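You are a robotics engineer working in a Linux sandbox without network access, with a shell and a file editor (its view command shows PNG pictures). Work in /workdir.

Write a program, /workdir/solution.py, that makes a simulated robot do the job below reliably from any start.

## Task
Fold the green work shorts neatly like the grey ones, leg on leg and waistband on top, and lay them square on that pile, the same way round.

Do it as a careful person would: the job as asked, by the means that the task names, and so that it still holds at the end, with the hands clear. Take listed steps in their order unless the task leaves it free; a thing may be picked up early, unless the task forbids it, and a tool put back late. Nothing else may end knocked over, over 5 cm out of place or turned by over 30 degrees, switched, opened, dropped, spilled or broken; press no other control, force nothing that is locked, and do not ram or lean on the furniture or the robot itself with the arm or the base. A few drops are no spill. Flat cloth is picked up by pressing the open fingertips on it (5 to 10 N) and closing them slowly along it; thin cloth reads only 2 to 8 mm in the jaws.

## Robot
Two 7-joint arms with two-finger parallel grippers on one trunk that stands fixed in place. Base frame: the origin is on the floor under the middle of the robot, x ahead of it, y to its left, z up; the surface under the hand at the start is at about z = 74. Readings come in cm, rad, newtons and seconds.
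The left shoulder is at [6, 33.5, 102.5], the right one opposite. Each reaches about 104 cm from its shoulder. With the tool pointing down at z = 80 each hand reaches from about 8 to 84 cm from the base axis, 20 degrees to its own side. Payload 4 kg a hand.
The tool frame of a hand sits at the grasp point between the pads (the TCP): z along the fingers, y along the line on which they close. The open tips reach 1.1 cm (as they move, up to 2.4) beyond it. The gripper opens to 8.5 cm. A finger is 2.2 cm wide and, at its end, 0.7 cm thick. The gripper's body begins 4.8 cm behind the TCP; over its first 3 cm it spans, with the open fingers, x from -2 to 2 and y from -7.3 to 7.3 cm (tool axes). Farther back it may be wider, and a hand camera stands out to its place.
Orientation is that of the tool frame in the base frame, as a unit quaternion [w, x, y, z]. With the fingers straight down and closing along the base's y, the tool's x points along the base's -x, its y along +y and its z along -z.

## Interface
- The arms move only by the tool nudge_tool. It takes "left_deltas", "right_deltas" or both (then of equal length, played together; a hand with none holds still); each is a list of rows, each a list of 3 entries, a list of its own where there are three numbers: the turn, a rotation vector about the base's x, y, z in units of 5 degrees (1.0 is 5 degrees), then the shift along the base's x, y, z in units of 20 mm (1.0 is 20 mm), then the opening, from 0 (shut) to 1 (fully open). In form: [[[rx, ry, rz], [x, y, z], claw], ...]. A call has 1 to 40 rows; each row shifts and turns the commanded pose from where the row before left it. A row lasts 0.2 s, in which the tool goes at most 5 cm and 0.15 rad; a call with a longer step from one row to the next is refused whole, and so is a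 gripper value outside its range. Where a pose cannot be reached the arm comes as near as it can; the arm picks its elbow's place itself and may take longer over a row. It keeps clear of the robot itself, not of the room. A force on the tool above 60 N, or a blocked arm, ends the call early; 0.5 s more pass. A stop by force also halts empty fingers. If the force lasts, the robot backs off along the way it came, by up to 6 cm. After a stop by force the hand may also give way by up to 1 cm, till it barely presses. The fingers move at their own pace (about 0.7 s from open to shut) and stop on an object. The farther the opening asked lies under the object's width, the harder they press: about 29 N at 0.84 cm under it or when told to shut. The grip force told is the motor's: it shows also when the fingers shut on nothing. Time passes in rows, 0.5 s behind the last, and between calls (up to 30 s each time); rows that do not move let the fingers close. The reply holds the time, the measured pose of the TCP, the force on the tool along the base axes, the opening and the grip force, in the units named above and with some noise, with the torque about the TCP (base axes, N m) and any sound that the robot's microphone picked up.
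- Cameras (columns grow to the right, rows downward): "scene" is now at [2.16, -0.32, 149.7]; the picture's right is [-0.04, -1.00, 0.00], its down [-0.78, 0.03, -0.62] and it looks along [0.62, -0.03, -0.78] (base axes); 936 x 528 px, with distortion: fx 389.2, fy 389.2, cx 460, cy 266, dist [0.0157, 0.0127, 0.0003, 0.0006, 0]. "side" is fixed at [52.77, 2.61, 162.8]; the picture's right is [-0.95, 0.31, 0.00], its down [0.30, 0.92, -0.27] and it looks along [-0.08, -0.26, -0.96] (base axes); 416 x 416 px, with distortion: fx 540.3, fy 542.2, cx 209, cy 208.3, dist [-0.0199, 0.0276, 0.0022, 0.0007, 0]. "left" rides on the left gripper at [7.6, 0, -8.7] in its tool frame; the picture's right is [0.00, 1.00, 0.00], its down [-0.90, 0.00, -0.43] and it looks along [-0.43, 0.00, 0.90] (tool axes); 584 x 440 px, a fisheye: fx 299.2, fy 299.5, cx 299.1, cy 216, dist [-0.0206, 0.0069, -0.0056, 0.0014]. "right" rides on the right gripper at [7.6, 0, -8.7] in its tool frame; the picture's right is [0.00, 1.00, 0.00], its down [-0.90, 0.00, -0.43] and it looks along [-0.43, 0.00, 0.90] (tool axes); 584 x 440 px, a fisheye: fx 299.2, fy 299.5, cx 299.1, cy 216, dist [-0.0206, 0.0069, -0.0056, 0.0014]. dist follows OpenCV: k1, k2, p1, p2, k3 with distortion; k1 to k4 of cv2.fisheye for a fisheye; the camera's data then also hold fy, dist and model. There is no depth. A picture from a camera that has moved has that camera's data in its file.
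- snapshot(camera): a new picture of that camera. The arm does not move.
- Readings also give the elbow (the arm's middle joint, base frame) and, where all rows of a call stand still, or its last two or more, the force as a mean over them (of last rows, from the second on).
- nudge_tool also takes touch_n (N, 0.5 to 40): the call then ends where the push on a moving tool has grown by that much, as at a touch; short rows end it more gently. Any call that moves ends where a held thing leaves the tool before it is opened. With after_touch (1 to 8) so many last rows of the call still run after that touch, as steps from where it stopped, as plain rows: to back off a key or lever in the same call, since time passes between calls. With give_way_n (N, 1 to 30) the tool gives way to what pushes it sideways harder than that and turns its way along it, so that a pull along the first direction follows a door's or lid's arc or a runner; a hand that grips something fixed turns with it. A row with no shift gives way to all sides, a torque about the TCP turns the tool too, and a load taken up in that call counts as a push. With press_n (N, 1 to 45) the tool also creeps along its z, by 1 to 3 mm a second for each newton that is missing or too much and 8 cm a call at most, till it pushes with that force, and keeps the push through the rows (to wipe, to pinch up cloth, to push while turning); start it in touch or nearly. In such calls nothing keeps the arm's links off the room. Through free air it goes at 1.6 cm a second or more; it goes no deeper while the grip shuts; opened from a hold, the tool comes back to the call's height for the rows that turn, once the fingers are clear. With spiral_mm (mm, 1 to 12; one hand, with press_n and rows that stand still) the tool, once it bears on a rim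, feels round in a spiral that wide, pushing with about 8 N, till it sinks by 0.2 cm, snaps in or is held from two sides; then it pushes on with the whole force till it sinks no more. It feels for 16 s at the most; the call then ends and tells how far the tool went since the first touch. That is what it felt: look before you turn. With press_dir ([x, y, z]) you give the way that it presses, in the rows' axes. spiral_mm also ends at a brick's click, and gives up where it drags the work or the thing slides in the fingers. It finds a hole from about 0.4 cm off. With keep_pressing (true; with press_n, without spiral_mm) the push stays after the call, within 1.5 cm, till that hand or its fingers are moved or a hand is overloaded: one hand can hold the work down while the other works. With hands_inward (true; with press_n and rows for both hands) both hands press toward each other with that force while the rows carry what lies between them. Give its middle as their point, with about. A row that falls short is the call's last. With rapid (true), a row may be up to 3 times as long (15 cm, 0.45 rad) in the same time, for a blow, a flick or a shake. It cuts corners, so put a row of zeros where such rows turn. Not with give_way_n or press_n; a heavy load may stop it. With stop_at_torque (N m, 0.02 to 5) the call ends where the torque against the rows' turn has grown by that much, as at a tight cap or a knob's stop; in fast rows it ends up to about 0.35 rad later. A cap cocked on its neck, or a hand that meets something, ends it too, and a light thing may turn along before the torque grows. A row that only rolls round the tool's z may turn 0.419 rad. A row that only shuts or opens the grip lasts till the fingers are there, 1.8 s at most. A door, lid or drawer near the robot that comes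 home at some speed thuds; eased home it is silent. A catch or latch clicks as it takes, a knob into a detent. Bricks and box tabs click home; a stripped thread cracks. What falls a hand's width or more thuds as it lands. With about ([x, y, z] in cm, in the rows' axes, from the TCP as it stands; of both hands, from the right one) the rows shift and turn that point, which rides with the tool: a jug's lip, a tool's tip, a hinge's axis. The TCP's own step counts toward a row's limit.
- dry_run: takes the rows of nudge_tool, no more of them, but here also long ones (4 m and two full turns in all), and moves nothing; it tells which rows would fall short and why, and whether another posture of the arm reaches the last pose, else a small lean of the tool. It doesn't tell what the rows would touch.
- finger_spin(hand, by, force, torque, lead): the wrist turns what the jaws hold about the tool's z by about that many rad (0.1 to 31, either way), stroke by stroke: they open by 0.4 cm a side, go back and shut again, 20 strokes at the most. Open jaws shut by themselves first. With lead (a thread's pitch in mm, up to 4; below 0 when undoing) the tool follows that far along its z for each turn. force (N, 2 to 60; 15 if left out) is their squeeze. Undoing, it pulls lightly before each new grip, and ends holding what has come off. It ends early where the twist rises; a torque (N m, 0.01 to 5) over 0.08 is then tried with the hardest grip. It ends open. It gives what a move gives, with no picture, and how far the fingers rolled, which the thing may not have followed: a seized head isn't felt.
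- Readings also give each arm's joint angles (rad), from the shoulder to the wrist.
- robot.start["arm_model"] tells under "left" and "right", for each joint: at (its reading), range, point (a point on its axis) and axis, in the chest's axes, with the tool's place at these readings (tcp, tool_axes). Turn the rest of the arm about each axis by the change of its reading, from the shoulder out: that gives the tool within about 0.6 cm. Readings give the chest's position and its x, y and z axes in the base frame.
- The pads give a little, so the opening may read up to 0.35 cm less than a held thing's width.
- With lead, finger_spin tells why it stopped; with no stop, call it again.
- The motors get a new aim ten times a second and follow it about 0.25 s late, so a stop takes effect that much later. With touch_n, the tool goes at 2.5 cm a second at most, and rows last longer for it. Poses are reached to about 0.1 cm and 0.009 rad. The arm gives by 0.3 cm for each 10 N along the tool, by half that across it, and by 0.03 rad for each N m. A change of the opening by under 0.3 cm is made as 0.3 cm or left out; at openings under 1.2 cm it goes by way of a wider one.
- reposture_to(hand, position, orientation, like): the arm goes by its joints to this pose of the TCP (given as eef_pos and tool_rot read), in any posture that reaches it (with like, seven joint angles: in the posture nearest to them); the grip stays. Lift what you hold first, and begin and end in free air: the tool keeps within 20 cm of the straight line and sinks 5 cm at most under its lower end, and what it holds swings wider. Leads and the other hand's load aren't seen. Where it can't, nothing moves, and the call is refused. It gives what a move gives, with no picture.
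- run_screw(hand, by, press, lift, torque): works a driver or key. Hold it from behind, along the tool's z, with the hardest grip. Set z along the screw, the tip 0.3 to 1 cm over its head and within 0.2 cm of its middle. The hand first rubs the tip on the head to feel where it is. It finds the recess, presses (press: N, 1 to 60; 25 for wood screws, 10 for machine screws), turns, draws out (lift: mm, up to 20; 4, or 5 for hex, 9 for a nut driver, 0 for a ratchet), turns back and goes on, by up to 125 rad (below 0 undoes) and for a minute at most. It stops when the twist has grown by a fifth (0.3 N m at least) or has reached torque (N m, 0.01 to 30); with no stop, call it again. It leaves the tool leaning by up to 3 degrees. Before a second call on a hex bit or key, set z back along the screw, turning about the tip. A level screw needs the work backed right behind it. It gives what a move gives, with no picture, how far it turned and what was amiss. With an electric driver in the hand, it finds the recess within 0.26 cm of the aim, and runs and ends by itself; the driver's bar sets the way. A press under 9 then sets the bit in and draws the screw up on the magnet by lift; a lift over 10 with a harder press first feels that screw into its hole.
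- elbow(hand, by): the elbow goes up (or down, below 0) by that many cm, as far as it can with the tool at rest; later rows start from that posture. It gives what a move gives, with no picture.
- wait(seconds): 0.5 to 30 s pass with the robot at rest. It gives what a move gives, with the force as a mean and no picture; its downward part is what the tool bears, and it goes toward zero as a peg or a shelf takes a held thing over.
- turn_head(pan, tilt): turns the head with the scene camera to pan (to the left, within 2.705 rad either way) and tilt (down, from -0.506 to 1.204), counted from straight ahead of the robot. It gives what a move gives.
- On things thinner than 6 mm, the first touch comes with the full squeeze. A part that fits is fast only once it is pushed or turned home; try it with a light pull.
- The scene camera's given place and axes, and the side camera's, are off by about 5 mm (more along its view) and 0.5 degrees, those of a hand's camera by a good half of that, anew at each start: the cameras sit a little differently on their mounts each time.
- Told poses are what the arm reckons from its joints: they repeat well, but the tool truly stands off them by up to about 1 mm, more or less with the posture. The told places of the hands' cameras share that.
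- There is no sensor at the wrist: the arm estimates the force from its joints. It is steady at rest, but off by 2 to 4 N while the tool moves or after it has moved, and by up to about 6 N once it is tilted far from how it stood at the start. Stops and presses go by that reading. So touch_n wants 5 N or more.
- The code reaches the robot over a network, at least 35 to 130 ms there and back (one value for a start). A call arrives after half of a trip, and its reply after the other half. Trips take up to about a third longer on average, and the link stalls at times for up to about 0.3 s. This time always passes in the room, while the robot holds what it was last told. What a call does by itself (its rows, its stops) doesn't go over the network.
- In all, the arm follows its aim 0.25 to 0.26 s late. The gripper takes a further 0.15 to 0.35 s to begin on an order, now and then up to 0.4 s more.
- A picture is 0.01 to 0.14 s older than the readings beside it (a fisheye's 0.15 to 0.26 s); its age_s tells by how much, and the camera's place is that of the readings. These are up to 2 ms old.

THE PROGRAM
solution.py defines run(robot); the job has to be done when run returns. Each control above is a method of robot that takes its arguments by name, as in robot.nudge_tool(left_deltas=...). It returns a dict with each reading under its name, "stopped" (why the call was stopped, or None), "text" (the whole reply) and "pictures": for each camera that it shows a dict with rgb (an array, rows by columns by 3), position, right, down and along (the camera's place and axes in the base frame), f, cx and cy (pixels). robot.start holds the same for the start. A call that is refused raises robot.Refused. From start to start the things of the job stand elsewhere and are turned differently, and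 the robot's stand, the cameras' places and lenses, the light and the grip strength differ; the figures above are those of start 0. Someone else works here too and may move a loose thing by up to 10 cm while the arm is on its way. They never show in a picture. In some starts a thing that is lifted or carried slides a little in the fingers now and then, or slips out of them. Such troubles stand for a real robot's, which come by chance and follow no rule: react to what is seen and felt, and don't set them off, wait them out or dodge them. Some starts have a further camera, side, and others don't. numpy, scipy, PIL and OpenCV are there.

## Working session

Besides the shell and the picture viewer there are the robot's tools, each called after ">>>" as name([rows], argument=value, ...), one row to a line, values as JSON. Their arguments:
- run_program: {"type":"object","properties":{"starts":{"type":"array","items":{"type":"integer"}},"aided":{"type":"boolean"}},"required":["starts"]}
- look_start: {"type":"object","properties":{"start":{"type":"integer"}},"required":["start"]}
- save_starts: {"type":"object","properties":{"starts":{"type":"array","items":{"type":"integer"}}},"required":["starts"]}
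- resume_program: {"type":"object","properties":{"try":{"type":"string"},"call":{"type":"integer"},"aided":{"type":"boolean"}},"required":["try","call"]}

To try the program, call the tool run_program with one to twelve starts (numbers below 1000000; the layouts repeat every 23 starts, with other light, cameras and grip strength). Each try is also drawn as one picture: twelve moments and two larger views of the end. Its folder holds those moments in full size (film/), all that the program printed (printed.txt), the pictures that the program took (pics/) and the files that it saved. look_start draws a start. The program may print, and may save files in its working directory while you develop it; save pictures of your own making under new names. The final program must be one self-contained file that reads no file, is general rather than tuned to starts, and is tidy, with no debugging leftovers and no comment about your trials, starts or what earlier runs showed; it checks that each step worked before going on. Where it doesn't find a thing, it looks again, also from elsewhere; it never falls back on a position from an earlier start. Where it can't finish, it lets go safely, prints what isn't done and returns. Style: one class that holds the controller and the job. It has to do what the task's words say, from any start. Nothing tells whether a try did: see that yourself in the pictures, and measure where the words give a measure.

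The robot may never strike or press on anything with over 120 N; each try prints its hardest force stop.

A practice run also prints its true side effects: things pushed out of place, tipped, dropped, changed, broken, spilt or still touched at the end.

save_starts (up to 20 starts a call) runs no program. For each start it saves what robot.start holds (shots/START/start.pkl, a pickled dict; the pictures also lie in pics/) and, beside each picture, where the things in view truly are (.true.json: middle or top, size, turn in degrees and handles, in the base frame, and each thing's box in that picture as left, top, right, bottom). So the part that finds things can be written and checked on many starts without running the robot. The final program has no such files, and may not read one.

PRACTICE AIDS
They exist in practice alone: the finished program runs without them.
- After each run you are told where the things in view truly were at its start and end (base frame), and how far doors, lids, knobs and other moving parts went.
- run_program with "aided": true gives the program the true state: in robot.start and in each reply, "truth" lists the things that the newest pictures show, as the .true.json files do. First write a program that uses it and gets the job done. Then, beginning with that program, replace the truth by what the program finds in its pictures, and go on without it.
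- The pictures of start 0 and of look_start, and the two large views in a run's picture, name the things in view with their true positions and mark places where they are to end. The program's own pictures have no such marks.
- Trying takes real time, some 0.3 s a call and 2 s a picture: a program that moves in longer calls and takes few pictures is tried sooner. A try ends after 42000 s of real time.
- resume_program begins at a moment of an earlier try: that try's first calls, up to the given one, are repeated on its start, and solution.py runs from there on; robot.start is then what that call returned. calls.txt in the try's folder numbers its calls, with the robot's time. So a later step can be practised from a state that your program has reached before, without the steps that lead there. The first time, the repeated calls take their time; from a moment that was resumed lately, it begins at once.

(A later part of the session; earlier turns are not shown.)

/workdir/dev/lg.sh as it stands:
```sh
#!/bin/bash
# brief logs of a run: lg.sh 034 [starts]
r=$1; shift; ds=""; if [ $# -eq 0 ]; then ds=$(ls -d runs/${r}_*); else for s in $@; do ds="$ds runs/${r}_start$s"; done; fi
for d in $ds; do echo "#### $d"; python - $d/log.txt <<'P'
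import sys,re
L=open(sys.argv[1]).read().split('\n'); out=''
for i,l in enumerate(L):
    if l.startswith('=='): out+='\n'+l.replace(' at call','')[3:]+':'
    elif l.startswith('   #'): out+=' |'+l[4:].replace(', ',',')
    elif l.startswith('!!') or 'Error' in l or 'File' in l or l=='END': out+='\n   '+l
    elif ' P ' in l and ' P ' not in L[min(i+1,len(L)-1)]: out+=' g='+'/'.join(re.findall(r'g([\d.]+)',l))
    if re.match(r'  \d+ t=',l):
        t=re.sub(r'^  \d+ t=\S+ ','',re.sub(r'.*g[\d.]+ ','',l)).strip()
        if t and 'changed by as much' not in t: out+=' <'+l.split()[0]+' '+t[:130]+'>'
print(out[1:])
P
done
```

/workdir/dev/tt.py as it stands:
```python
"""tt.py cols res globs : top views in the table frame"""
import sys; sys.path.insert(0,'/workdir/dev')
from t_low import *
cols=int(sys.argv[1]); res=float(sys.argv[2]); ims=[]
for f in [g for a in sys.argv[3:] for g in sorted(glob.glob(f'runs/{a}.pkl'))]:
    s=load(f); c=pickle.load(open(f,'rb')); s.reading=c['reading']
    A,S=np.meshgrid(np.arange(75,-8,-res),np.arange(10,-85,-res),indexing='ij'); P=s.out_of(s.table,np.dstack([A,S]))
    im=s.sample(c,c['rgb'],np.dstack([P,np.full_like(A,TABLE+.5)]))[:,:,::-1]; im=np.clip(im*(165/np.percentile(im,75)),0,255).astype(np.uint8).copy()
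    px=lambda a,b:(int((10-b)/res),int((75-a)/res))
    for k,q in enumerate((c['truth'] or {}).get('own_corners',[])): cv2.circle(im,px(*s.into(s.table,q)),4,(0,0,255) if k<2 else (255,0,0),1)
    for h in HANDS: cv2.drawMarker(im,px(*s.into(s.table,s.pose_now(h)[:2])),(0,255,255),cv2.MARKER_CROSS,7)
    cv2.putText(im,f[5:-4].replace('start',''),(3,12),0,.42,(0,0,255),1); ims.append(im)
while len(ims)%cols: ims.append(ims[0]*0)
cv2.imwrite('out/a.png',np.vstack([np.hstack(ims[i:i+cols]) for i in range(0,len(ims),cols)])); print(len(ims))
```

>>> run_program(starts=[54,77,100,51,74,41,42,68,33,67,32,24], aided=true)

```text
start 54: the program ran to its end; ended at 133 s after 65 calls; force stops 0; side effects: ws shorts is still touched; picture: runs/073_start54/film.png
truly, at the start (base frame, cm): green shorts middle [58.7, -36.0, 77.3], its own corners (two of the hem, then the upper outer ends) [[54.4, -33.7, 74.1], [51.7, -45.2, 74.1], [61.8, -49.5, 74.4], [68.3, -35.9, 74.3]], the middle of its top edge [58.6, -43.9, 74.1], 19% lying open; notched end middle [51.7, 8.8, 82.5], turned -99.0 degrees; plain end middle [52.5, 13.5, 82.5], turned -99.0 degrees; sample box middle [70.0, 6.2, 82.6], turned -99.0 degrees; folded grey shorts middle [43.5, -81.0, 76.4], turned -98.0 degrees; folded grey shorts middle [41.4, -82.2, 74.8], turned -101.0 degrees; plywood back middle [56.8, 31.2, 81.1], turned -99.0 degrees
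truly, at the end (base frame, cm): green shorts middle [38.0, -10.0, 85.9], its own corners (two of the hem, then the upper outer ends) [[30.3, -4.8, 74.1], [41.6, -17.9, 76.8], [42.4, -15.1, 75.5], [41.9, -14.3, 74.2]], the middle of its top edge [33.5, -11.9, 76.0], 11% lying open; notched end middle [51.7, 8.8, 82.5], turned -99.0 degrees; plain end middle [52.5, 13.5, 82.5], turned -99.0 degrees; sample box middle [70.0, 6.2, 82.6], turned -99.0 degrees
Setback: a move fell 7 cm short (None).
Setback: a move fell 2 cm short (None).
Setback: a move fell 4 cm short (None).

start 77: the program ran to its end; ended at 112 s after 55 calls; force stops 0; side effects: ws shorts is still touched; picture: runs/073_start77/film.png
truly, at the start (base frame, cm): green shorts middle [58.7, -36.0, 77.3], its own corners (two of the hem, then the upper outer ends) [[54.4, -33.7, 74.1], [51.7, -45.2, 74.1], [61.8, -49.5, 74.4], [68.3, -35.9, 74.3]], the middle of its top edge [58.6, -43.9, 74.1], 19% lying open; notched end middle [51.7, 8.8, 82.5], turned -99.0 degrees; plain end middle [52.5, 13.5, 82.5], turned -99.0 degrees; sample box middle [70.0, 6.2, 82.6], turned -99.0 degrees
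truly, at the end (base frame, cm): green shorts middle [44.5, -12.9, 91.4], its own corners (two of the hem, then the upper outer ends) [[46.5, -14.7, 74.2], [36.0, -6.7, 77.3], [44.7, -20.5, 108.3], [45.1, -19.9, 89.7]], the middle of its top edge [40.8, -23.0, 89.1], 13% lying open; sample box middle [70.0, 6.2, 82.6], turned -99.0 degrees; notched end middle [51.7, 8.8, 82.5], turned -99.0 degrees
Setback: the cloth is not where it was.
Setback: the cloth is not where it was.
Setback: the cloth is not where it was.

start 100: the program ran to its end; ended at 354 s after 172 calls; force stops 0; side effects: ws shorts is still touched; picture: runs/073_start100/film.png
truly, at the start (base frame, cm): green shorts middle [58.7, -36.0, 77.3], its own corners (two of the hem, then the upper outer ends) [[54.3, -33.8, 74.1], [51.7, -45.2, 74.1], [61.8, -49.5, 74.4], [68.3, -35.9, 74.3]], the middle of its top edge [58.6, -44.0, 74.1], 19% lying open; notched end middle [51.7, 8.8, 82.5], turned -99.0 degrees; plain end middle [52.5, 13.5, 82.5], turned -99.0 degrees; sample box middle [70.0, 6.2, 82.6], turned -99.0 degrees; folded grey shorts middle [43.5, -81.0, 76.4], turned -98.0 degrees; folded grey shorts middle [41.4, -82.2, 74.8], turned -101.0 degrees
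truly, at the end (base frame, cm): green shorts middle [46.1, -56.1, 86.5], its own corners (two of the hem, then the upper outer ends) [[55.1, -38.3, 74.1], [42.2, -56.2, 74.2], [37.3, -65.1, 114.9], [41.0, -67.9, 79.2]], the middle of its top edge [39.0, -65.1, 97.7], 23% lying open; folded grey shorts middle [43.5, -81.0, 76.4], turned -98.0 degrees; sample box middle [70.0, 6.2, 82.6], turned -99.0 degrees; notched end middle [51.7, 8.8, 82.5], turned -99.0 degrees; folded grey shorts middle [41.4, -82.2, 74.8], turned -101.0 degrees
The lower leg doesn't lie flat.
The legs don't lie evenly on each other.
Setback: the shorts don't lie square on the pile.

start 51: the program ran to its end; ended at 245 s after 129 calls; force stops 0; side effects: ws shorts is still touched; picture: runs/073_start51/film.png
truly, at the start (base frame, cm): green shorts middle [62.2, 38.5, 77.3], its own corners (two of the hem, then the upper outer ends) [[57.3, 37.9, 74.1], [61.6, 26.9, 74.1], [72.4, 29.1, 74.4], [70.1, 44.1, 74.3]], the middle of its top edge [66.7, 31.9, 74.1], 18% lying open; notched end middle [35.9, 70.8, 82.5], turned -57.0 degrees; plain end middle [33.3, 74.8, 82.5], turned -57.0 degrees
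truly, at the end (base frame, cm): green shorts middle [48.5, 29.9, 80.0], its own corners (two of the hem, then the upper outer ends) [[61.7, 39.2, 74.2], [63.6, 0.2, 75.0], [49.4, 35.3, 76.1], [38.0, 45.1, 102.1]], the middle of its top edge [40.9, 42.1, 82.8], 37% lying open; folded grey shorts middle [89.8, -1.8, 76.4], turned -57.0 degrees; folded grey shorts middle [88.9, -3.9, 74.8], turned -59.0 degrees; notched end middle [35.9, 70.8, 82.5], turned -57.0 degrees; plain end middle [33.3, 74.8, 82.5], turned -57.0 degrees
Setback: the right hand cannot get at [60.0, 59.0, 75.0].
Setback: the right hand cannot get at [60.0, 59.0, 75.0].
Setback: the right hand cannot get at [61.0, 60.0, 75.0].

start 74: the program ran to its end; ended at 337 s after 177 calls; force stops 0; side effects: ws shorts is still touched; picture: runs/073_start74/film.png
truly, at the start (base frame, cm): green shorts middle [62.2, 38.5, 77.3], its own corners (two of the hem, then the upper outer ends) [[57.3, 37.9, 74.1], [61.6, 26.9, 74.1], [72.4, 29.1, 74.4], [70.1, 44.1, 74.3]], the middle of its top edge [66.7, 31.9, 74.1], 18% lying open; notched end middle [35.9, 70.8, 82.5], turned -57.0 degrees; plain end middle [33.3, 74.8, 82.5], turned -57.0 degrees; sample box middle [51.3, 81.1, 82.6], turned -57.0 degrees; plywood back middle [24.8, 90.9, 81.1], turned -57.0 degrees
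truly, at the end (base frame, cm): green shorts middle [50.6, 44.1, 87.4], its own corners (two of the hem, then the upper outer ends) [[48.8, 50.7, 74.1], [69.4, 24.0, 75.5], [40.0, 54.6, 82.3], [45.8, 51.8, 118.1]], the middle of its top edge [43.0, 52.4, 101.0], 25% lying open; folded grey shorts middle [88.9, -4.1, 74.8], turned -59.0 degrees; folded grey shorts middle [89.9, -2.5, 76.4], turned -57.0 degrees; notched end middle [35.9, 70.8, 82.5], turned -57.0 degrees
The lower leg doesn't lie flat.
The legs don't lie evenly on each other.
Setback: the right hand has no cloth.
Setback: the right hand cannot get at [61.0, 58.0, 75.0].

start 41: the program ran to its end; ended at 223 s after 108 calls; force stops 0; side effects: none; picture: runs/073_start41/film.png
truly, at the start (base frame, cm): green shorts middle [62.0, 29.3, 77.3], its own corners (two of the hem, then the upper outer ends) [[57.5, 27.6, 74.1], [64.2, 18.0, 74.1], [74.2, 22.7, 74.4], [68.4, 36.6, 74.3]], the middle of its top edge [67.9, 24.0, 74.1], 19% lying open; sample box middle [43.3, 68.5, 82.6], turned -55.0 degrees; notched end middle [28.4, 57.5, 82.5], turned -55.0 degrees; plain end middle [25.6, 61.4, 82.5], turned -55.0 degrees; plywood back middle [16.4, 77.0, 81.1], turned -55.0 degrees
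truly, at the end (base frame, cm): green shorts middle [82.7, -12.8, 78.4], its own corners (two of the hem, then the upper outer ends) [[96.9, -23.7, 77.8], [98.6, -20.1, 78.6], [98.2, -9.3, 77.6], [97.9, -9.2, 80.5]], the middle of its top edge [88.0, 6.4, 78.8], 30% lying open; notched end middle [28.4, 57.5, 82.5], turned -55.0 degrees; plain end middle [25.6, 61.4, 82.5], turned -55.0 degrees; folded grey shorts middle [85.4, -12.4, 76.4], turned -54.0 degrees; folded grey shorts middle [84.7, -14.7, 74.8], turned -56.0 degrees; sample box middle [43.3, 68.5, 82.6], turned -55.0 degrees; plywood back middle [16.4, 77.0, 81.1], turned -55.0 degrees
The lower leg doesn't lie flat.

start 42: the program ran to its end; ended at 344 s after 165 calls; force stops 0; side effects: ws shorts is still touched; picture: runs/073_start42/film.png
truly, at the start (base frame, cm): green shorts middle [51.5, -25.6, 77.3], its own corners (two of the hem, then the upper outer ends) [[47.5, -22.9, 74.1], [43.6, -34.0, 74.1], [53.2, -39.4, 74.4], [61.1, -26.5, 74.3]], the middle of its top edge [50.7, -33.5, 74.1], 18% lying open; notched end middle [53.6, 15.2, 82.5], turned -104.0 degrees; plain end middle [54.8, 19.9, 82.5], turned -104.0 degrees; sample box middle [71.7, 11.1, 82.6], turned -104.0 degrees; folded grey shorts middle [38.1, -73.6, 76.4], turned -103.0 degrees
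truly, at the end (base frame, cm): green shorts middle [49.5, -8.7, 80.8], its own corners (two of the hem, then the upper outer ends) [[50.9, -27.8, 75.6], [48.6, -17.6, 74.5], [49.4, -6.9, 74.2], [57.9, -10.4, 75.7]], the middle of its top edge [48.7, -13.9, 74.4], 18% lying open; notched end middle [53.6, 15.2, 82.5], turned -104.0 degrees; plain end middle [54.8, 19.9, 82.5], turned -104.0 degrees; sample box middle [71.7, 11.1, 82.6], turned -104.0 degrees
Setback: the shorts don't lie square on the pile.
Setback: the cloth is not where it was.

start 68: the program ran to its end; ended at 336 s after 175 calls; force stops 0; side effects: ws shorts is still touched; picture: runs/073_start68/film.png
truly, at the start (base frame, cm): green shorts middle [54.2, -21.9, 77.3], its own corners (two of the hem, then the upper outer ends) [[50.0, -19.4, 74.1], [46.7, -30.7, 74.1], [56.6, -35.5, 74.4], [63.9, -22.2, 74.3]], the middle of its top edge [53.8, -29.8, 74.1], 19% lying open; notched end middle [46.3, 18.1, 82.5], turned -93.0 degrees; folded grey shorts middle [48.1, -72.0, 76.4], turned -92.0 degrees; folded grey shorts middle [46.2, -73.4, 74.8], turned -94.0 degrees; plain end middle [46.5, 22.9, 82.5], turned -93.0 degrees; sample box middle [64.8, 17.6, 82.6], turned -93.0 degrees
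truly, at the end (base frame, cm): green shorts middle [51.5, -27.3, 74.8], its own corners (two of the hem, then the upper outer ends) [[74.3, -43.7, 74.9], [74.5, -41.2, 75.8], [48.0, -5.8, 77.9], [47.6, -4.5, 75.1]], the middle of its top edge [31.8, -9.7, 75.7], 45% lying open; notched end middle [46.3, 18.1, 82.5], turned -93.0 degrees; plain end middle [46.5, 22.9, 82.5], turned -93.0 degrees; sample box middle [64.8, 17.6, 82.6], turned -93.0 degrees; folded grey shorts middle [48.1, -72.0, 76.4], turned -92.0 degrees; folded grey shorts middle [46.2, -73.4, 74.8], turned -94.0 degrees
The lower leg doesn't lie flat.

start 33: the program ran to its end; ended at 340 s after 165 calls; force stops 0; side effects: ws shorts is still touched; picture: runs/073_start33/film.png
truly, at the start (base frame, cm): green shorts middle [55.3, -11.2, 77.3], its own corners (two of the hem, then the upper outer ends) [[50.5, -11.7, 74.1], [54.6, -22.7, 74.1], [65.4, -20.7, 74.4], [63.3, -5.7, 74.3]], the middle of its top edge [59.7, -17.8, 74.1], 18% lying open; notched end middle [43.8, 29.8, 82.5], turned -78.0 degrees; folded grey shorts middle [68.7, -56.9, 76.4], turned -77.0 degrees; folded grey shorts middle [67.1, -58.7, 74.8], turned -79.0 degrees; plain end middle [42.8, 34.5, 82.5], turned -78.0 degrees; sample box middle [61.8, 34.1, 82.6], turned -78.0 degrees
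truly, at the end (base frame, cm): green shorts middle [63.1, -14.3, 75.6], its own corners (two of the hem, then the upper outer ends) [[82.7, -2.8, 74.2], [52.5, -38.5, 77.1], [78.4, -5.4, 78.1], [45.9, 5.6, 83.8]], the middle of its top edge [61.9, 0.8, 75.5], 48% lying open; notched end middle [43.8, 29.8, 82.5], turned -78.0 degrees; plain end middle [42.8, 34.5, 82.5], turned -78.0 degrees; sample box middle [61.8, 34.1, 82.6], turned -78.0 degrees
Setback: the shorts don't lie square on the pile.

start 67: the program ran to its end; ended at 351 s after 180 calls; force stops 0; side effects: ws shorts is still touched; picture: runs/073_start67/film.png
truly, at the start (base frame, cm): green shorts middle [59.9, -25.5, 77.3], its own corners (two of the hem, then the upper outer ends) [[55.5, -23.5, 74.1], [53.5, -35.1, 74.1], [63.8, -38.8, 74.4], [69.5, -24.8, 74.3]], the middle of its top edge [60.4, -33.4, 74.1], 19% lying open; notched end middle [56.0, 20.7, 82.5], turned -104.0 degrees; folded grey shorts middle [40.5, -68.1, 76.4], turned -103.0 degrees; folded grey shorts middle [38.3, -69.1, 74.8], turned -105.0 degrees; plain end middle [57.1, 25.4, 82.5], turned -104.0 degrees
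truly, at the end (base frame, cm): green shorts middle [53.2, -41.9, 81.1], its own corners (two of the hem, then the upper outer ends) [[61.3, -23.4, 75.7], [60.6, -28.5, 74.7], [45.3, -54.6, 97.9], [44.5, -54.7, 94.6]], the middle of its top edge [47.9, -56.5, 83.5], 21% lying open; folded grey shorts middle [40.5, -68.1, 76.4], turned -103.0 degrees; folded grey shorts middle [38.3, -69.1, 74.8], turned -105.0 degrees; sample box middle [74.0, 16.7, 82.6], turned -104.0 degrees; notched end middle [56.0, 20.7, 82.5], turned -104.0 degrees
The lower leg doesn't lie flat.
The lower leg doesn't lie flat.
The lower leg doesn't lie flat.
The lower leg doesn't lie flat.
Setback: the shorts don't lie square on the pile.

start 32: the program ran to its end; ended at 336 s after 159 calls; force stops 0; side effects: ws shorts is still touched; picture: runs/073_start32/film.png
truly, at the start (base frame, cm): green shorts middle [56.8, 3.2, 77.3], its own corners (two of the hem, then the upper outer ends) [[52.0, 2.5, 74.1], [56.5, -8.4, 74.1], [67.2, -6.0, 74.4], [64.7, 8.9, 74.3]], the middle of its top edge [61.4, -3.3, 74.1], 19% lying open; notched end middle [39.2, 41.8, 82.5], turned -77.0 degrees; folded grey shorts middle [65.3, -44.5, 76.4], turned -76.0 degrees; plain end middle [38.2, 46.5, 82.5], turned -77.0 degrees; folded grey shorts middle [63.8, -46.4, 74.8], turned -79.0 degrees; sample box middle [57.2, 46.3, 82.6], turned -77.0 degrees
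truly, at the end (base frame, cm): green shorts middle [46.0, -5.4, 81.3], its own corners (two of the hem, then the upper outer ends) [[78.6, -19.2, 75.4], [43.4, -29.0, 98.1], [32.0, 11.8, 90.4], [51.8, 20.3, 74.8]], the middle of its top edge [36.3, 15.9, 78.1], 55% lying open; notched end middle [39.2, 41.8, 82.5], turned -77.0 degrees; folded grey shorts middle [65.3, -44.5, 76.4], turned -76.0 degrees; folded grey shorts middle [63.8, -46.4, 74.8], turned -79.0 degrees; plain end middle [38.2, 46.5, 82.5], turned -77.0 degrees
The lower leg doesn't lie flat.
The lower leg doesn't lie flat.
The lower leg doesn't lie flat.
The lower leg doesn't lie flat.

start 24: the program ran to its end; ended at 195 s after 91 calls; force stops 0; side effects: none; picture: runs/073_start24/film.png
truly, at the start (base frame, cm): green shorts middle [58.1, -19.5, 77.3], its own corners (two of the hem, then the upper outer ends) [[53.3, -18.3, 74.1], [53.3, -30.0, 74.1], [64.1, -32.0, 74.4], [67.5, -17.3, 74.3]], the middle of its top edge [59.8, -27.3, 74.1], 19% lying open; notched end middle [45.7, 30.6, 82.5], turned -91.0 degrees; plain end middle [45.7, 35.4, 82.5], turned -91.0 degrees; folded grey shorts middle [50.2, -59.5, 76.4], turned -90.0 degrees; folded grey shorts middle [48.3, -60.9, 74.8], turned -92.0 degrees
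truly, at the end (base frame, cm): green shorts middle [48.9, -58.0, 78.3], its own corners (two of the hem, then the upper outer ends) [[55.3, -74.0, 78.8], [54.2, -74.7, 77.3], [63.7, -63.2, 79.6], [63.0, -63.4, 77.7]], the middle of its top edge [64.5, -46.0, 78.1], 30% lying open; notched end middle [45.7, 30.6, 82.5], turned -91.0 degrees; plain end middle [45.7, 35.4, 82.5], turned -91.0 degrees; folded grey shorts middle [50.2, -59.5, 76.4], turned -90.0 degrees; folded grey shorts middle [48.3, -60.9, 74.8], turned -92.0 degrees; sample box middle [64.2, 30.7, 82.6], turned -91.0 degrees; plywood back middle [47.6, 53.5, 81.1], turned -91.0 degrees
```

```bash
cd /workdir; bash dev/lg.sh 073 | sed -E 's/<[0-9]+ (J|NECK)[^>]*>//g; s/\| tip [^|g]*//g' | cut -c1-230 | grep -v -E "^(turn_over|lay_again|recover|survey|   END)"
```

```text
#### runs/073_start100
take_corner 5 t=11: g=0.79
take_lowest 16 t=29: g=0.36
stretch 28 t=56: | drape 42.9 12.5 50.5 11.1 1315.0
take_apex 33 t=64: | rough 4.0 25 40 | end [79.7,-37.9] g=0.26
stretch 43 t=85: | drape 42.9 2.0 55.5 6.7 1471.2
take_seam 50 t=104: g=0.49/0.33 | span 44.9
fold_legs 65 t=134: | close [16.6,20.8] [24.0,-23.6] 45.0 [-1.0,-0.9,-0.9,-0.8]
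take_seam 68 t=137: g=0.33/0.36 | span 44.6
fold_legs 81 t=168: | close [16.2,21.9] [23.6,-25.6] 48.0 [0.9,0.7,0.5,-1.8]
check_legs 86 t=176: | half 1126.9 [-0.3,1.8] [-0.3,-0.1] [-0.0,0.3] [-0.6,0.2] [-1.0,0.1] [-0.6,-0.2] [-0.4,2.3] [-1.2,-0.7] [-0.3,0.3] g=0.59/0.33
stretch 98 t=198: | drape 42.6 -1.5 60.5 8.6 1850.0
take_seam 104 t=214: g=0.4/0.69 | span 44.4
fold_legs 120 t=250: | close [16.6,22.6] [24.6,-23.7] 47.0 [-0.3,-0.5,-1.0,-1.3]
check_legs 125 t=258: | half 1159.6 [-0.5,1.0] [0.4,1.1] [0.3,0.8] [0.4,0.7] [-0.2,0.7] [-1.3,-0.1] [-0.3,1.5] [-0.7,0.1] [0.1,1.1]
take_middle 130 t=267: | middle [-60.0,32.0,31.9] [0.0,8.0,38.0] g=0.79/0.73
lay_on_pile 135 t=279: | swing 7 -4 48 [4.9,-5.1] | parcel 30.0 294.2
check_pile 145 t=300: | final [-4.0,-0.2] 9.4 25.0 30.7 1.5 edges [[-4.6,1.5],[-3.7,2.8]] out 1.0 692.4
   !! FAIL the shorts don't lie square on the pile
take_corner 149 t=310: g=0.69
take_lowest 160 t=327: g=0.36
stretch 172 t=354:
#### runs/073_start24
take_corner 6 t=17: g=0.6
take_lowest 17 t=38: g=0.4
stretch 29 t=61: | drape 42.9 9.5 50.0 7.6 1381.0
take_apex 34 t=70: | rough 4.0 25 40 | end [80.6,-12.0] g=0.65
stretch 44 t=88: | drape 42.9 -0.5 57.5 1.9 1422.5
take_seam 51 t=107: g=0.89/0.32 | span 45.2
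fold_legs 64 t=136: | close [19.0,21.7] [30.8,-22.9] 46.1 [-0.4,-0.5,-0.9,-0.8]
check_legs 69 t=143: | half 1176.8 [0.7,1.9] [0.5,1.0] [0.3,1.1] [-0.8,-0.0] [-1.0,0.4] [0.4,1.1] [0.6,1.6] [-0.6,0.4] [-0.1,0.8]
take_middle 74 t=153: | middle [-20.0,20.0,48.4] [0.0,14.0,36.8] g=0.79/1.0
lay_on_pile 79 t=167: | swing 0 5 4 [4.7,-3.9] | parcel 21.5 534.2
check_pile 86 t=184: | final [-0.0,-0.7] -0.8 27.7 30.1 -0.8 edges [[-0.6,-0.6],[0.3,0.0]] out 1.0 736.1
#### runs/073_start32
take_corner 5 t=9: g=0.32
take_lowest 16 t=27: g=0.32
stretch 28 t=52: | drape 43.1 14.5 49.5 11.9 1357.0
take_apex 33 t=60: | rough 4.0 25 40 | end [83.7,9.2] g=0.36
stretch 43 t=80: | drape 42.9 -0.5 52.5 5.7 1524.2
take_seam 50 t=100: g=0.52/0.6 | span 41.6
stretch 60 t=116: | drape 42.7 -2.0 63.5 6.2 1806.2
take_seam 66 t=134: g=0.41/0.36 | span 45.7
fold_legs 79 t=166: | close [16.7,23.1] [30.3,-18.4] 43.7 [0.2,1.3,1.6,1.0]
take_seam 82 t=169: g=0.43/0.36 | span 42.2
fold_legs 95 t=196: | close [14.1,21.7] [26.1,-23.9] 47.2 [-0.2,-0.6,-2.4,-5.1]
take_seam 98 t=200: g=0.48/0.36 | span 45.4
fold_legs 111 t=229: | close [13.8,27.1] [31.6,-12.5] 43.4 [0.0,1.4,1.7,1.4]
take_seam 114 t=232: g=0.43/0.84 | span 41.2
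stretch 124 t=249: | drape 42.7 -2.0 66.5 6.5 1962.0
take_seam 130 t=267: g=0.41/0.32 | span 45.4
fold_legs 143 t=300: | close [13.8,25.8] [29.4,-14.9] 43.6 [0.3,-0.1,-2.7,-5.8]
take_seam 146 t=303: g=0.48/0.76 | span 42.0
fold_legs 159 t=336:
#### runs/073_start33
take_corner 5 t=9: g=0.41
take_lowest 16 t=27: g=0.32
stretch 28 t=53: | drape 43.0 14.0 50.5 10.6 1412.5
take_apex 33 t=62: | rough 4.0 25 40 | end [85.2,-3.2] g=0.36
stretch 43 t=81: | drape 42.9 -1.5 56.0 4.0 1556.2
take_seam 50 t=101: g=0.6/0.43 | span 45.2
fold_legs 66 t=134: | close [16.1,23.1] [28.3,-21.7] 46.4 [0.1,-0.2,-0.4,-0.8]
check_legs 71 t=143: | half 1153.9 [0.0,1.4] [0.2,0.5] [-0.2,0.6] [-0.4,0.0] [-0.6,0.9] [0.6,0.8] [-0.4,1.6] [-0.6,0.3] [-0.5,0.9]
take_middle 76 t=152: | middle [-30.0,44.0,42.0] [0.0,14.0,42.3]    g=0.56/0.84 
lay_on_pile 81 t=164: | swing 0 5 16 [5.1,-4.4]  | parcel 23.0 595.5
check_pile 88 t=182: | final [1.5,-0.8] -5.2 25.5 30.1 -1.9 edges [[-1.2,-2.3],[-0.3,-1.7]] out 0.9 705.4
   !! FAIL the shorts don't lie square on the pile
take_corner 92 t=192: g=0.36
take_lowest 103 t=209: g=0.41
stretch 115 t=235: | drape 42.8 5.0 20.0 -13.8 604.2
take_lowest 120 t=243: g=0.32
stretch 134 t=274: | drape 42.9 14.5 49.0 -0.6 1577.5
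take_waist 139 t=284: | rough 4.0 0 40 | end [87.4,2.4] g=0.64
stretch 150 t=307: | drape 42.9 14.0 49.5 11.8 1346.0
take_apex 155 t=316: | rough 4.0 25 40 | end [85.2,-3.2] g=0.6
stretch 165 t=340:
#### runs/073_start41
take_corner 5 t=10: g=0.27
take_lowest 16 t=27: g=0.27
stretch 30 t=52: | drape 43.0 13.0 45.5 7.1 1179.5
take_apex 35 t=61: | rough -2.0 45 40 | end [73.7,25.5] g=0.35
stretch 45 t=81: | drape 42.9 -2.5 53.5 4.7 1504.8
take_seam 52 t=101: g=0.39/0.43 | span 44.5
fold_legs 65 t=132: | close [15.4,23.7] [26.6,-22.0] 47.0 [0.1,-0.7,-2.2,-5.2]
take_seam 68 t=136: g=0.27/0.35 | span 45.5
fold_legs 81 t=164: | close [16.6,22.3] [28.6,-23.3] 47.1 [0.5,0.6,0.3,-1.5]
check_legs 86 t=172: | half 1123.3 [-0.1,1.4] [0.4,0.7] [-0.0,0.3] [-1.0,-0.1] [-1.3,-0.0] [-0.0,0.4] [-0.3,1.7] [-2.1,-1.3] [-0.2,0.5]
take_middle 91 t=181: | middle [-10.0,50.0,51.1] [10.0,32.0,41.4] g=0.74/0.94
lay_on_pile 96 t=195: | swing 0 5 -6 [4.3,-3.4] | parcel 20.5 508.8
check_pile 103 t=212: | final [-0.2,-0.8] -2.1 26.7 29.4 1.6 edges [[-1.1,-0.7],[-0.4,-0.8]] out 1.1 705.0
#### runs/073_start42
take_corner 5 t=10: g=0.39
take_lowest 16 t=27: g=0.39
stretch 28 t=53: | drape 43.0 13.5 49.0 11.5 1289.2
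take_apex 33 t=62: | rough 4.0 25 40 | end [78.5,-34.9] g=0.6
stretch 43 t=83: | drape 42.9 -1.0 52.0 6.5 1450.2
take_seam 50 t=102: g=0.37/0.28 | span 45.1
fold_legs 63 t=131: | close [16.9,23.3] [26.0,-21.8] 46.1 [-0.2,-0.5,-0.7,-0.6]
check_legs 68 t=139: | half 1147.1 [0.4,1.6] [0.1,0.7] [-0.1,0.5] [-1.1,-0.2] [-1.1,0.5] [0.4,0.8] [0.1,1.4] [-1.0,0.8] [-0.3,0.3]
take_middle 73 t=150: | middle [-30.0,7.0,74.1] [0.0,8.0,37.1] g=0.81/0.81
lay_on_pile 78 t=162: | swing 0 5 28 [5.1,-4.6] <80 left hand out of reach, approached as far as the arm can: row 9 (row 9: the arm would meet the other arm; short by 1.9 cm and 0.05> | parcel 22.5 626.2
check_pile 86 t=183: | final [0.2,-0.6] -5.1 26.6 28.9 0.0 edges [[-2.3,-0.6],[-0.3,-0.8]] out 0.6 704.8
   !! FAIL the shorts don't lie square on the pile
take_corner 90 t=192: g=0.28
take_lowest 101 t=211: g=0.55
stretch 113 t=238: | drape 43.0 12.5 53.0 12.8 1187.2
take_apex 118 t=247: | rough 4.0 25 40 | end [78.5,-34.9] g=0.76
stretch 130 t=268: | drape 42.9 0.5 54.5 -2.7 1388.0
take_seam 137 t=286:
   !! FAIL the cloth is not where it was
take_corner 142 t=296: g=0.6
take_lowest 153 t=315: g=0.48
stretch 165 t=344:
#### runs/073_start51
take_corner 5 t=12: g=0.48
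take_lowest 16 t=30:    g=0.27 
stretch 28 t=55: | drape 42.9 14.5 48.5 11.6 1316.0
take_apex 33 t=65: | rough 1.0 45 26 | end [64.2,39.6]
   !! FAIL the right hand cannot get at [60.0, 59.0, 75.0]
take_lowest 39 t=76:    g=0.24 
stretch 52 t=99: | drape 43.1 13.0 47.5 12.1 1282.2
take_apex 57 t=108: | rough 1.0 45 26 | end [64.2,39.6]
   !! FAIL the right hand cannot get at [60.0, 59.0, 75.0]
take_lowest 63 t=119:    g=0.65 
stretch 76 t=146:  | drape 43.2 13.0 47.5 10.9 1294.5
take_apex 81 t=156:
take_lowest 81 t=156: g=0.65
stretch 95 t=183: | drape 43.0 11.5 46.0 11.0 1235.2
take_apex 100 t=191: | rough 1.0 45 26 | end [64.2,39.6]
   !! FAIL the right hand cannot get at [61.0, 60.0, 75.0]
take_lowest 106 t=202: g=0.31
stretch 119 t=226: | drape 43.0 13.0 46.5 11.7 1206.5
take_apex 124 t=236: | rough 1.0 45 26 | end [64.2,39.6]
   !! FAIL the right hand cannot get at [60.0, 59.0, 75.0]
#### runs/073_start54
take_corner 5 t=11: g=0.4
take_lowest 16 t=28: ght hand out of reach, approached as far as the arm can: row 10 (row 10: the arm would meet the other arm; short by 0.8 cm and 0> ght hand out of reach, approached as far as the arm can: row 2 (row 2: the arm 
   !! FAIL a move fell 7 cm short (None)
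take_lowest 28 t=52: ght hand out of reach, approached as far as the arm can: row 7 (row 7: the arm would meet the other arm; short by 0.4 cm and 0.0> <39 right hand out of reach, approached as far as the arm can: row 1 (row 1: th
   !! FAIL a move fell 2 cm short (None)
take_lowest 40 t=78: ght hand out of reach, approached as far as the arm can: row 7 (row 7: the arm would meet the other arm; short by 0.9 cm and 0.1> <51 right hand out of reach, approached as far as the arm can: row 1 (row 1: th
   !! FAIL a move fell 4 cm short (None)
take_lowest 52 t=104: 
   !! FAIL a move fell 2 cm short (stopped in row 19 (left hand): the arm was blocked (hand on the other arm); the commanded pose is now the measured one)
#### runs/073_start67
take_corner 5 t=10: g=0.35
take_lowest 16 t=29: g=0.19
stretch 28 t=56: | drape 43.0 11.0 49.5 10.7 1355.2
take_apex 33 t=64: | rough 4.0 25 40 | end [80.6,-30.6] g=0.35
stretch 45 t=84: | drape 43.1 -2.0 52.5 6.2 1547.8
take_seam 52 t=103: g=0.48/0.32 | span 44.2
fold_legs 67 t=131: | close [14.9,19.9] [21.6,-26.0] 46.4 [-0.2,-0.8,-3.1,-5.5]
take_seam 70 t=134: g=0.32/0.8 | span 45.0
fold_legs 83 t=161: | close [17.7,21.4] [26.4,-23.9] 46.1 [-0.4,-1.4,-1.0,-2.6]
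take_seam 86 t=165: g=0.61/0.32 | span 45.1
fold_legs 99 t=194: | close [13.3,23.1] [25.1,-21.3] 46.0 [0.4,0.1,-0.9,-3.6]
take_seam 102 t=197: g=0.4/0.29 | span 45.2
fold_legs 115 t=225: | close [14.8,24.0] [27.3,-21.0] 46.6 [-0.2,-0.8,-0.3,-2.5]
take_seam 118 t=228: g=0.35/0.32 | span 45.6
fold_legs 131 t=258: | close [13.9,23.6] [24.1,-21.6] 46.4 [-0.4,-0.2,0.3,0.6]
check_legs 136 t=265: | half 1154.0 [-0.5,1.3] [-0.1,0.5] [-0.3,0.4] [-0.1,0.5] [-0.2,0.9] [-0.2,0.4] [-0.4,1.3] [-0.3,1.3] [-0.4,0.7]
take_middle 141 t=273: | middle [0.0,2.0,78.9] [0.0,2.0,47.8] g=0.77/0.61
lay_on_pile 146 t=287: | swing 0 5 18 [3.9,-3.4] | parcel 20.5 591.5
check_pile 153 t=304: | final [-1.9,-1.0] 1.3 27.3 29.8 4.6 edges [[-2.6,-0.2],[-0.9,-0.0]] out 1.2 720.1
   !! FAIL the shorts don't lie square on the pile
take_corner 157 t=314: g=0.77
take_lowest 168 t=330: g=0.24
stretch 180 t=351:
#### runs/073_start68
take_corner 5 t=10: g=0.43
take_lowest 16 t=30: g=0.36
stretch 28 t=53: | drape 42.9 6.5 47.0 4.1 1238.0
take_waist 33 t=62: | rough -2.7 0 40 | end [77.3,-21.6] g=0.31
stretch 44 t=87: | drape 43.0 7.0 44.5 8.9 991.0
take_apex 49 t=96: | rough 4.0 25 40 | end [80.5,-26.7] g=0.48
stretch 61 t=115: | drape 42.2 -2.5 46.5 -9.6 1081.2
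take_lowest 66 t=124: g=0.29
stretch 80 t=150: | drape 42.9 3.5 35.0 -9.9 944.5
take_lowest 85 t=159: g=0.53
stretch 99 t=182: | drape 42.9 17.5 43.5 1.0 1076.8
take_waist 104 t=191: | rough -2.7 0 40 | end [77.3,-21.6] g=0.65
stretch 115 t=213: | drape 43.1 11.0 50.0 12.0 1281.2
take_apex 120 t=222: | rough 4.0 25 40 | end [80.5,-26.7] g=0.67
stretch 132 t=245: | drape 42.6 -1.5 57.0 5.4 1758.5
take_seam 139 t=264: g=0.31/0.65 | span 43.1
fold_legs 154 t=295: | close [16.2,20.8] [24.1,-25.2] 46.7 [0.3,-0.6,-0.9,-3.4]
take_seam 157 t=298:  g=0.41/0.31 | span 45.5
fold_legs 170 t=329: | close [14.6,23.8] [29.5,-20.6] 46.9 [0.2,0.9,0.8,0.6]
check_legs 175 t=336:
#### runs/073_start74
take_corner 5 t=11: g=0.23
take_lowest 16 t=25:    g=0.3 
stretch 28 t=47: | drape 43.1 14.5 46.5 12.1 1305.5
take_apex 33 t=57: | rough 1.0 45 26 | end [64.8,39.6] g=0.87
stretch 43 t=81: | drape 42.9 -2.0 56.5 3.1 1381.2
take_seam 50 t=100: g=0.42/0.27 | span 44.9
fold_legs 65 t=128: | close [15.9,22.0] [25.8,-24.2] 47.3 [0.0,-0.6,-2.3,-4.2]
take_seam 68 t=131: g=0.27/0.42 | span 44.1
fold_legs 81 t=158: | close [16.6,20.1] [25.8,-25.4] 46.4 [0.7,0.7,0.7,0.6]
check_legs 86 t=166: | half 1258.8 [0.7,3.1] [-0.2,0.8] [0.9,1.1] [-0.2,0.8] [0.0,1.2] [-0.0,2.4] [0.3,1.3] [-0.1,1.0] [-0.1,1.0] g=0.8/0.65
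stretch 98 t=188: <101 stopped in row 4 (right hand): the held thing left the tool; the commanded pose is now the measured one stopped in row 4 (right ha>
   !! FAIL the right hand has no cloth
take_lowest 102 t=197: g=0.27
stretch 115 t=223: | drape 43.0 4.5 39.5 3.9 1147.0
take_lowest 120 t=231: g=0.72
stretch 134 t=259: | drape 42.9 7.0 40.0 5.5 1265.5
take_lowest 139 t=268:    g=0.27 
stretch 153 t=292: | drape 43.1 12.5 42.5 9.8 1051.5
take_apex 158 t=302: | rough 1.0 45 26 | end [64.8,39.6]
   !! FAIL the right hand cannot get at [61.0, 58.0, 75.0]
take_lowest 164 t=313: g=0.34
stretch 177 t=337:
#### runs/073_start77
take_corner 5 t=10: g=0.33
take_lowest 16 t=31:
   !! FAIL the cloth is not where it was
take_lowest 25 t=49:
   !! FAIL the cloth is not where it was
take_lowest 35 t=70:
   !! FAIL the cloth is not where it was
take_lowest 45 t=92:
   !! FAIL the cloth is not where it was
```

```bash
cd /workdir && python dev/fin.py '073*' >/dev/null
```

```text
(no output)
```

View /workdir/out/a.png

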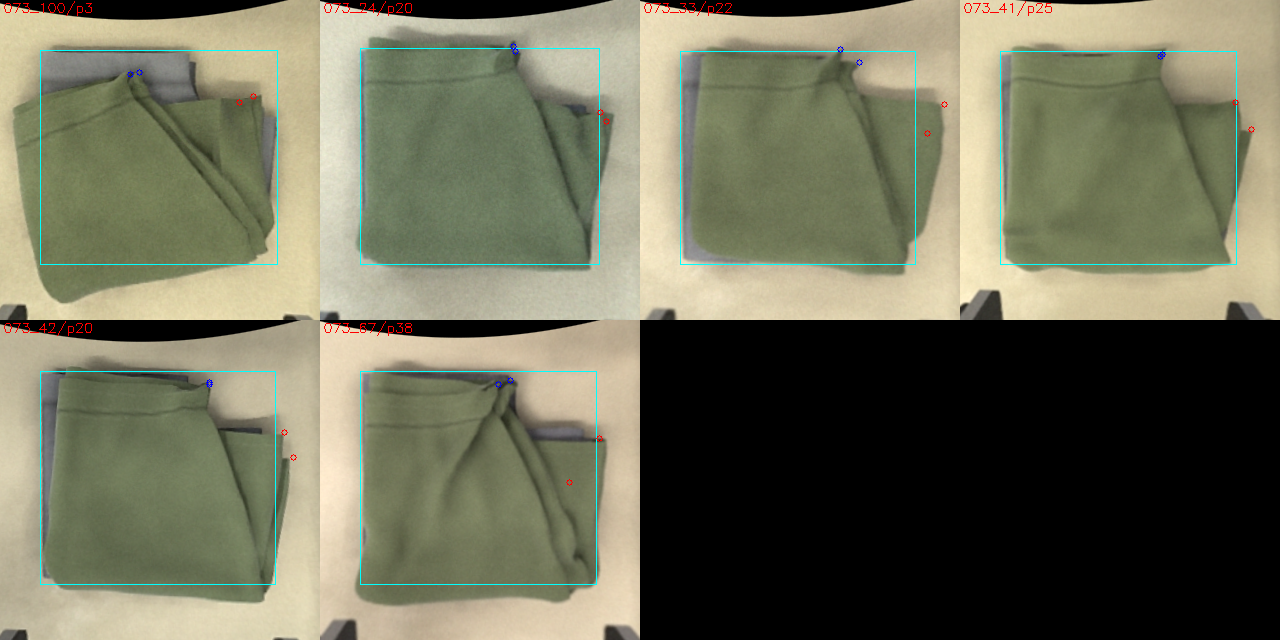

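```bash
cd /workdir && grep -h "# work" runs/073_start{32,67,41,68,74,24}/log.txt; python dev/tt.py 5 0.27 '073_start32/p*right_fold_legs' '073_start41/p15*right_fold_legs' '073_start41/p14*right_fold_legs' '073_start41/p16*right_fold_legs' '073_start67/p*right_fold_legs' '073_start32/p*left_fold_legs'
```

```text
   # work [14.0, -34.3] 6.0 58.0 pile [11.7, -60.6] 0.9
   # work [14.0, -36.4] 20.0 47.0 pile [11.1, -60.9] 1.1
   # work [10.0, -32.6] 2.0 53.0 pile [11.0, -59.1] -0.0
   # work [15.0, -36.2] 20.0 50.0 pile [10.8, -60.3] 0.2
   # work [7.0, -33.0] 0.0 51.0 pile [12.2, -60.0] 0.5
   # work [15.0, -35.2] 12.0 54.0 pile [11.0, -60.3] 0.3
15
```

View /workdir/out/a.png

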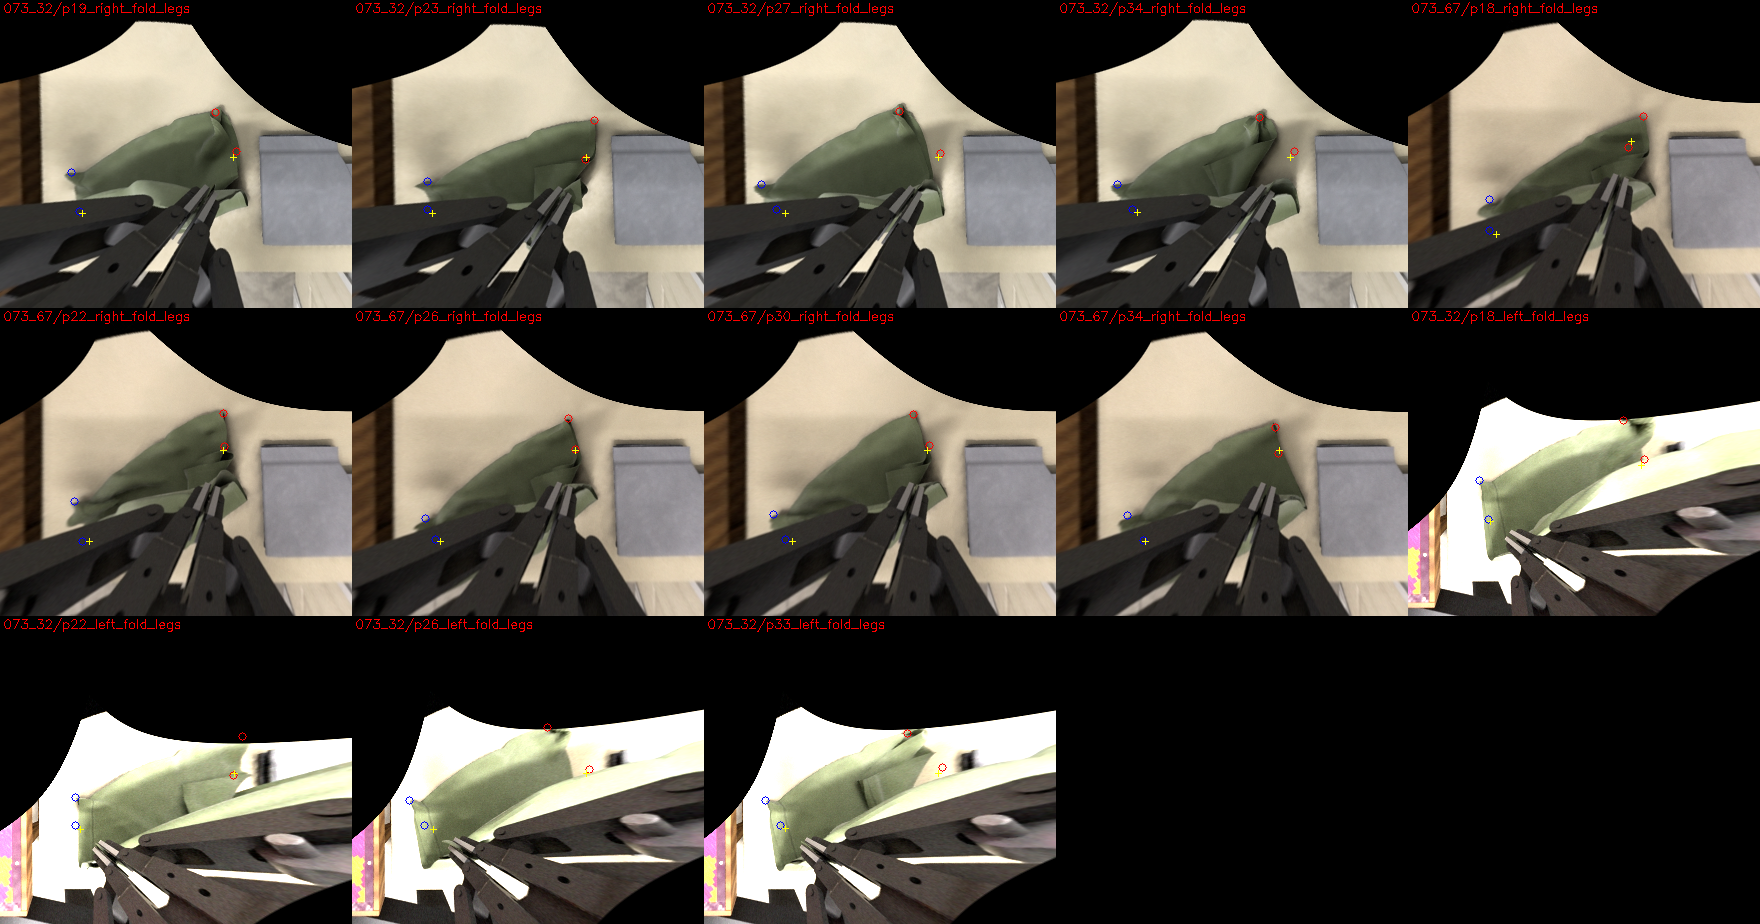

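```bash
cd /workdir && cat > dev/t_flat.py <<'E'
import glob,re,sys
for d in sorted((g for a in sys.argv[1:] for g in glob.glob('runs/'+a)),key=lambda d:int(d.split('start')[1])%23):
    t=open(d+'/log.txt').read(); w=re.search(r'# work \[(.*?), (.*?)\] (\S+) (\S+)',t); o=''
    for m in re.finditer(r'# span (\S+)(?:(?!# span).)*?# close \[(.*?), (.*?)\] \[(.*?), (.*?)\] (\S+) \[(.*?)\]',t,re.S):
        h=min(map(float,m[7].split(','))); L=float(m[6]); o+=' | %s %.0f,%.0f %.1f %.1f'%('SHORT' if L<45 else 'EAR' if h<-2.2 else 'ok',float(m[4]),float(m[5]),L,h)
    if o: print(int(d.split('start')[1])%23,d[5:8],w[3],w[4],o)
E
python dev/t_flat.py '06[3456]*' '073*'; for v in 3 4; do diff <(sed -n '/def lay_leg/,/def turn_over/p' dev/src_v$v/40_fold.py) <(sed -n '/def lay_leg/,/def turn_over/p' dev/src/40_fold.py); done
```

```text
0 064 4.0 54.0  | ok 32,-20 46.5 -1.3
1 065 14.0 54.0  | SHORT 30,-22 43.8 -0.8 | ok 32,-21 45.9 -1.2
1 073 12.0 54.0  | ok 31,-23 46.1 -0.9
2 066 20.0 51.0  | ok 28,-21 46.5 -0.6
2 064 20.0 51.0  | EAR 28,-24 48.1 -4.7 | ok 29,-21 45.8 -0.9
3 064 6.0 56.0  | EAR 28,-20 47.2 -2.8 | ok 30,-21 46.3 -0.5
4 064 6.0 58.0  | ok 28,-20 46.8 -1.1
5 073 0.0 51.0  | EAR 26,-24 47.3 -4.2 | ok 26,-25 46.4 0.6
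6 064 2.0 51.0  | ok 28,-21 47.7 -1.4
7 064 6.0 56.0  | ok 30,-23 47.3 -1.3
8 073 20.0 43.0  | ok 24,-24 45.0 -1.0 | ok 24,-26 48.0 -1.8 | ok 25,-24 47.0 -1.3
9 064 6.0 58.0  | ok 31,-19 46.9 -0.6
9 073 6.0 58.0  | SHORT 30,-18 43.7 0.2 | EAR 26,-24 47.2 -5.1 | SHORT 32,-12 43.4 0.0 | SHORT 29,-15 43.6 -5.8
10 066 4.0 52.0  | EAR 28,-21 46.6 -3.2 | ok 29,-21 47.4 0.5
10 073 8.0 53.0  | ok 28,-22 46.4 -0.8
11 065 6.0 57.0  | EAR 26,-22 46.3 -5.2 | ok 30,-18 47.0 -0.3
12 066 6.0 56.0  | ok 30,-20 47.0 -1.8
13 065 6.0 57.0  | ok 29,-22 46.7 -0.5
14 065 8.0 53.0  | ok 28,-20 47.1 -1.8
15 066 6.0 56.0  | ok 30,-19 45.6 -0.9
16 066 2.0 59.0  | SHORT 29,-21 43.7 -1.3 | ok 31,-19 46.5 -0.2
17 065 6.0 53.0  | ok 31,-20 46.3 -0.5
17 066 8.0 54.0  | EAR 28,-21 47.6 -4.7 | ok 32,-20 47.4 0.3
18 064 0.0 53.0  | ok 26,-22 47.5 -1.4
18 066 0.0 53.0  | ok 27,-21 47.5 -1.5
18 073 2.0 53.0  | EAR 27,-22 47.0 -5.2 | ok 29,-23 47.1 -1.5
19 064 20.0 47.0  | EAR 29,-23 47.4 -4.4 | SHORT 28,-24 44.6 -1.6 | ok 28,-22 46.8 -0.8
19 066 20.0 47.0  | ok 28,-21 46.0 -0.8
19 073 20.0 46.0  | ok 26,-22 46.1 -0.7
20 066 20.0 49.0  | ok 26,-23 46.8 -0.3
21 066 20.0 47.0  | EAR 25,-24 47.3 -5.0 | ok 28,-23 48.2 -0.0
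21 065 20.0 47.0  | EAR 26,-23 45.9 -3.9 | ok 28,-22 46.5 0.3
21 073 20.0 47.0  | EAR 22,-26 46.4 -5.5 | EAR 26,-24 46.1 -2.6 | EAR 25,-21 46.0 -3.6 | EAR 27,-21 46.6 -2.5 | ok 24,-22 46.4 -0.4
22 065 20.0 49.0  | ok 28,-22 47.5 0.1
22 064 18.0 49.0  | ok 30,-22 47.5 -0.5
22 073 20.0 50.0  | EAR 24,-25 46.7 -3.4 | ok 30,-21 46.9 0.2
9a10
>         self.leg = self.leg_between(*self.out_of(crease, LANDING))
```

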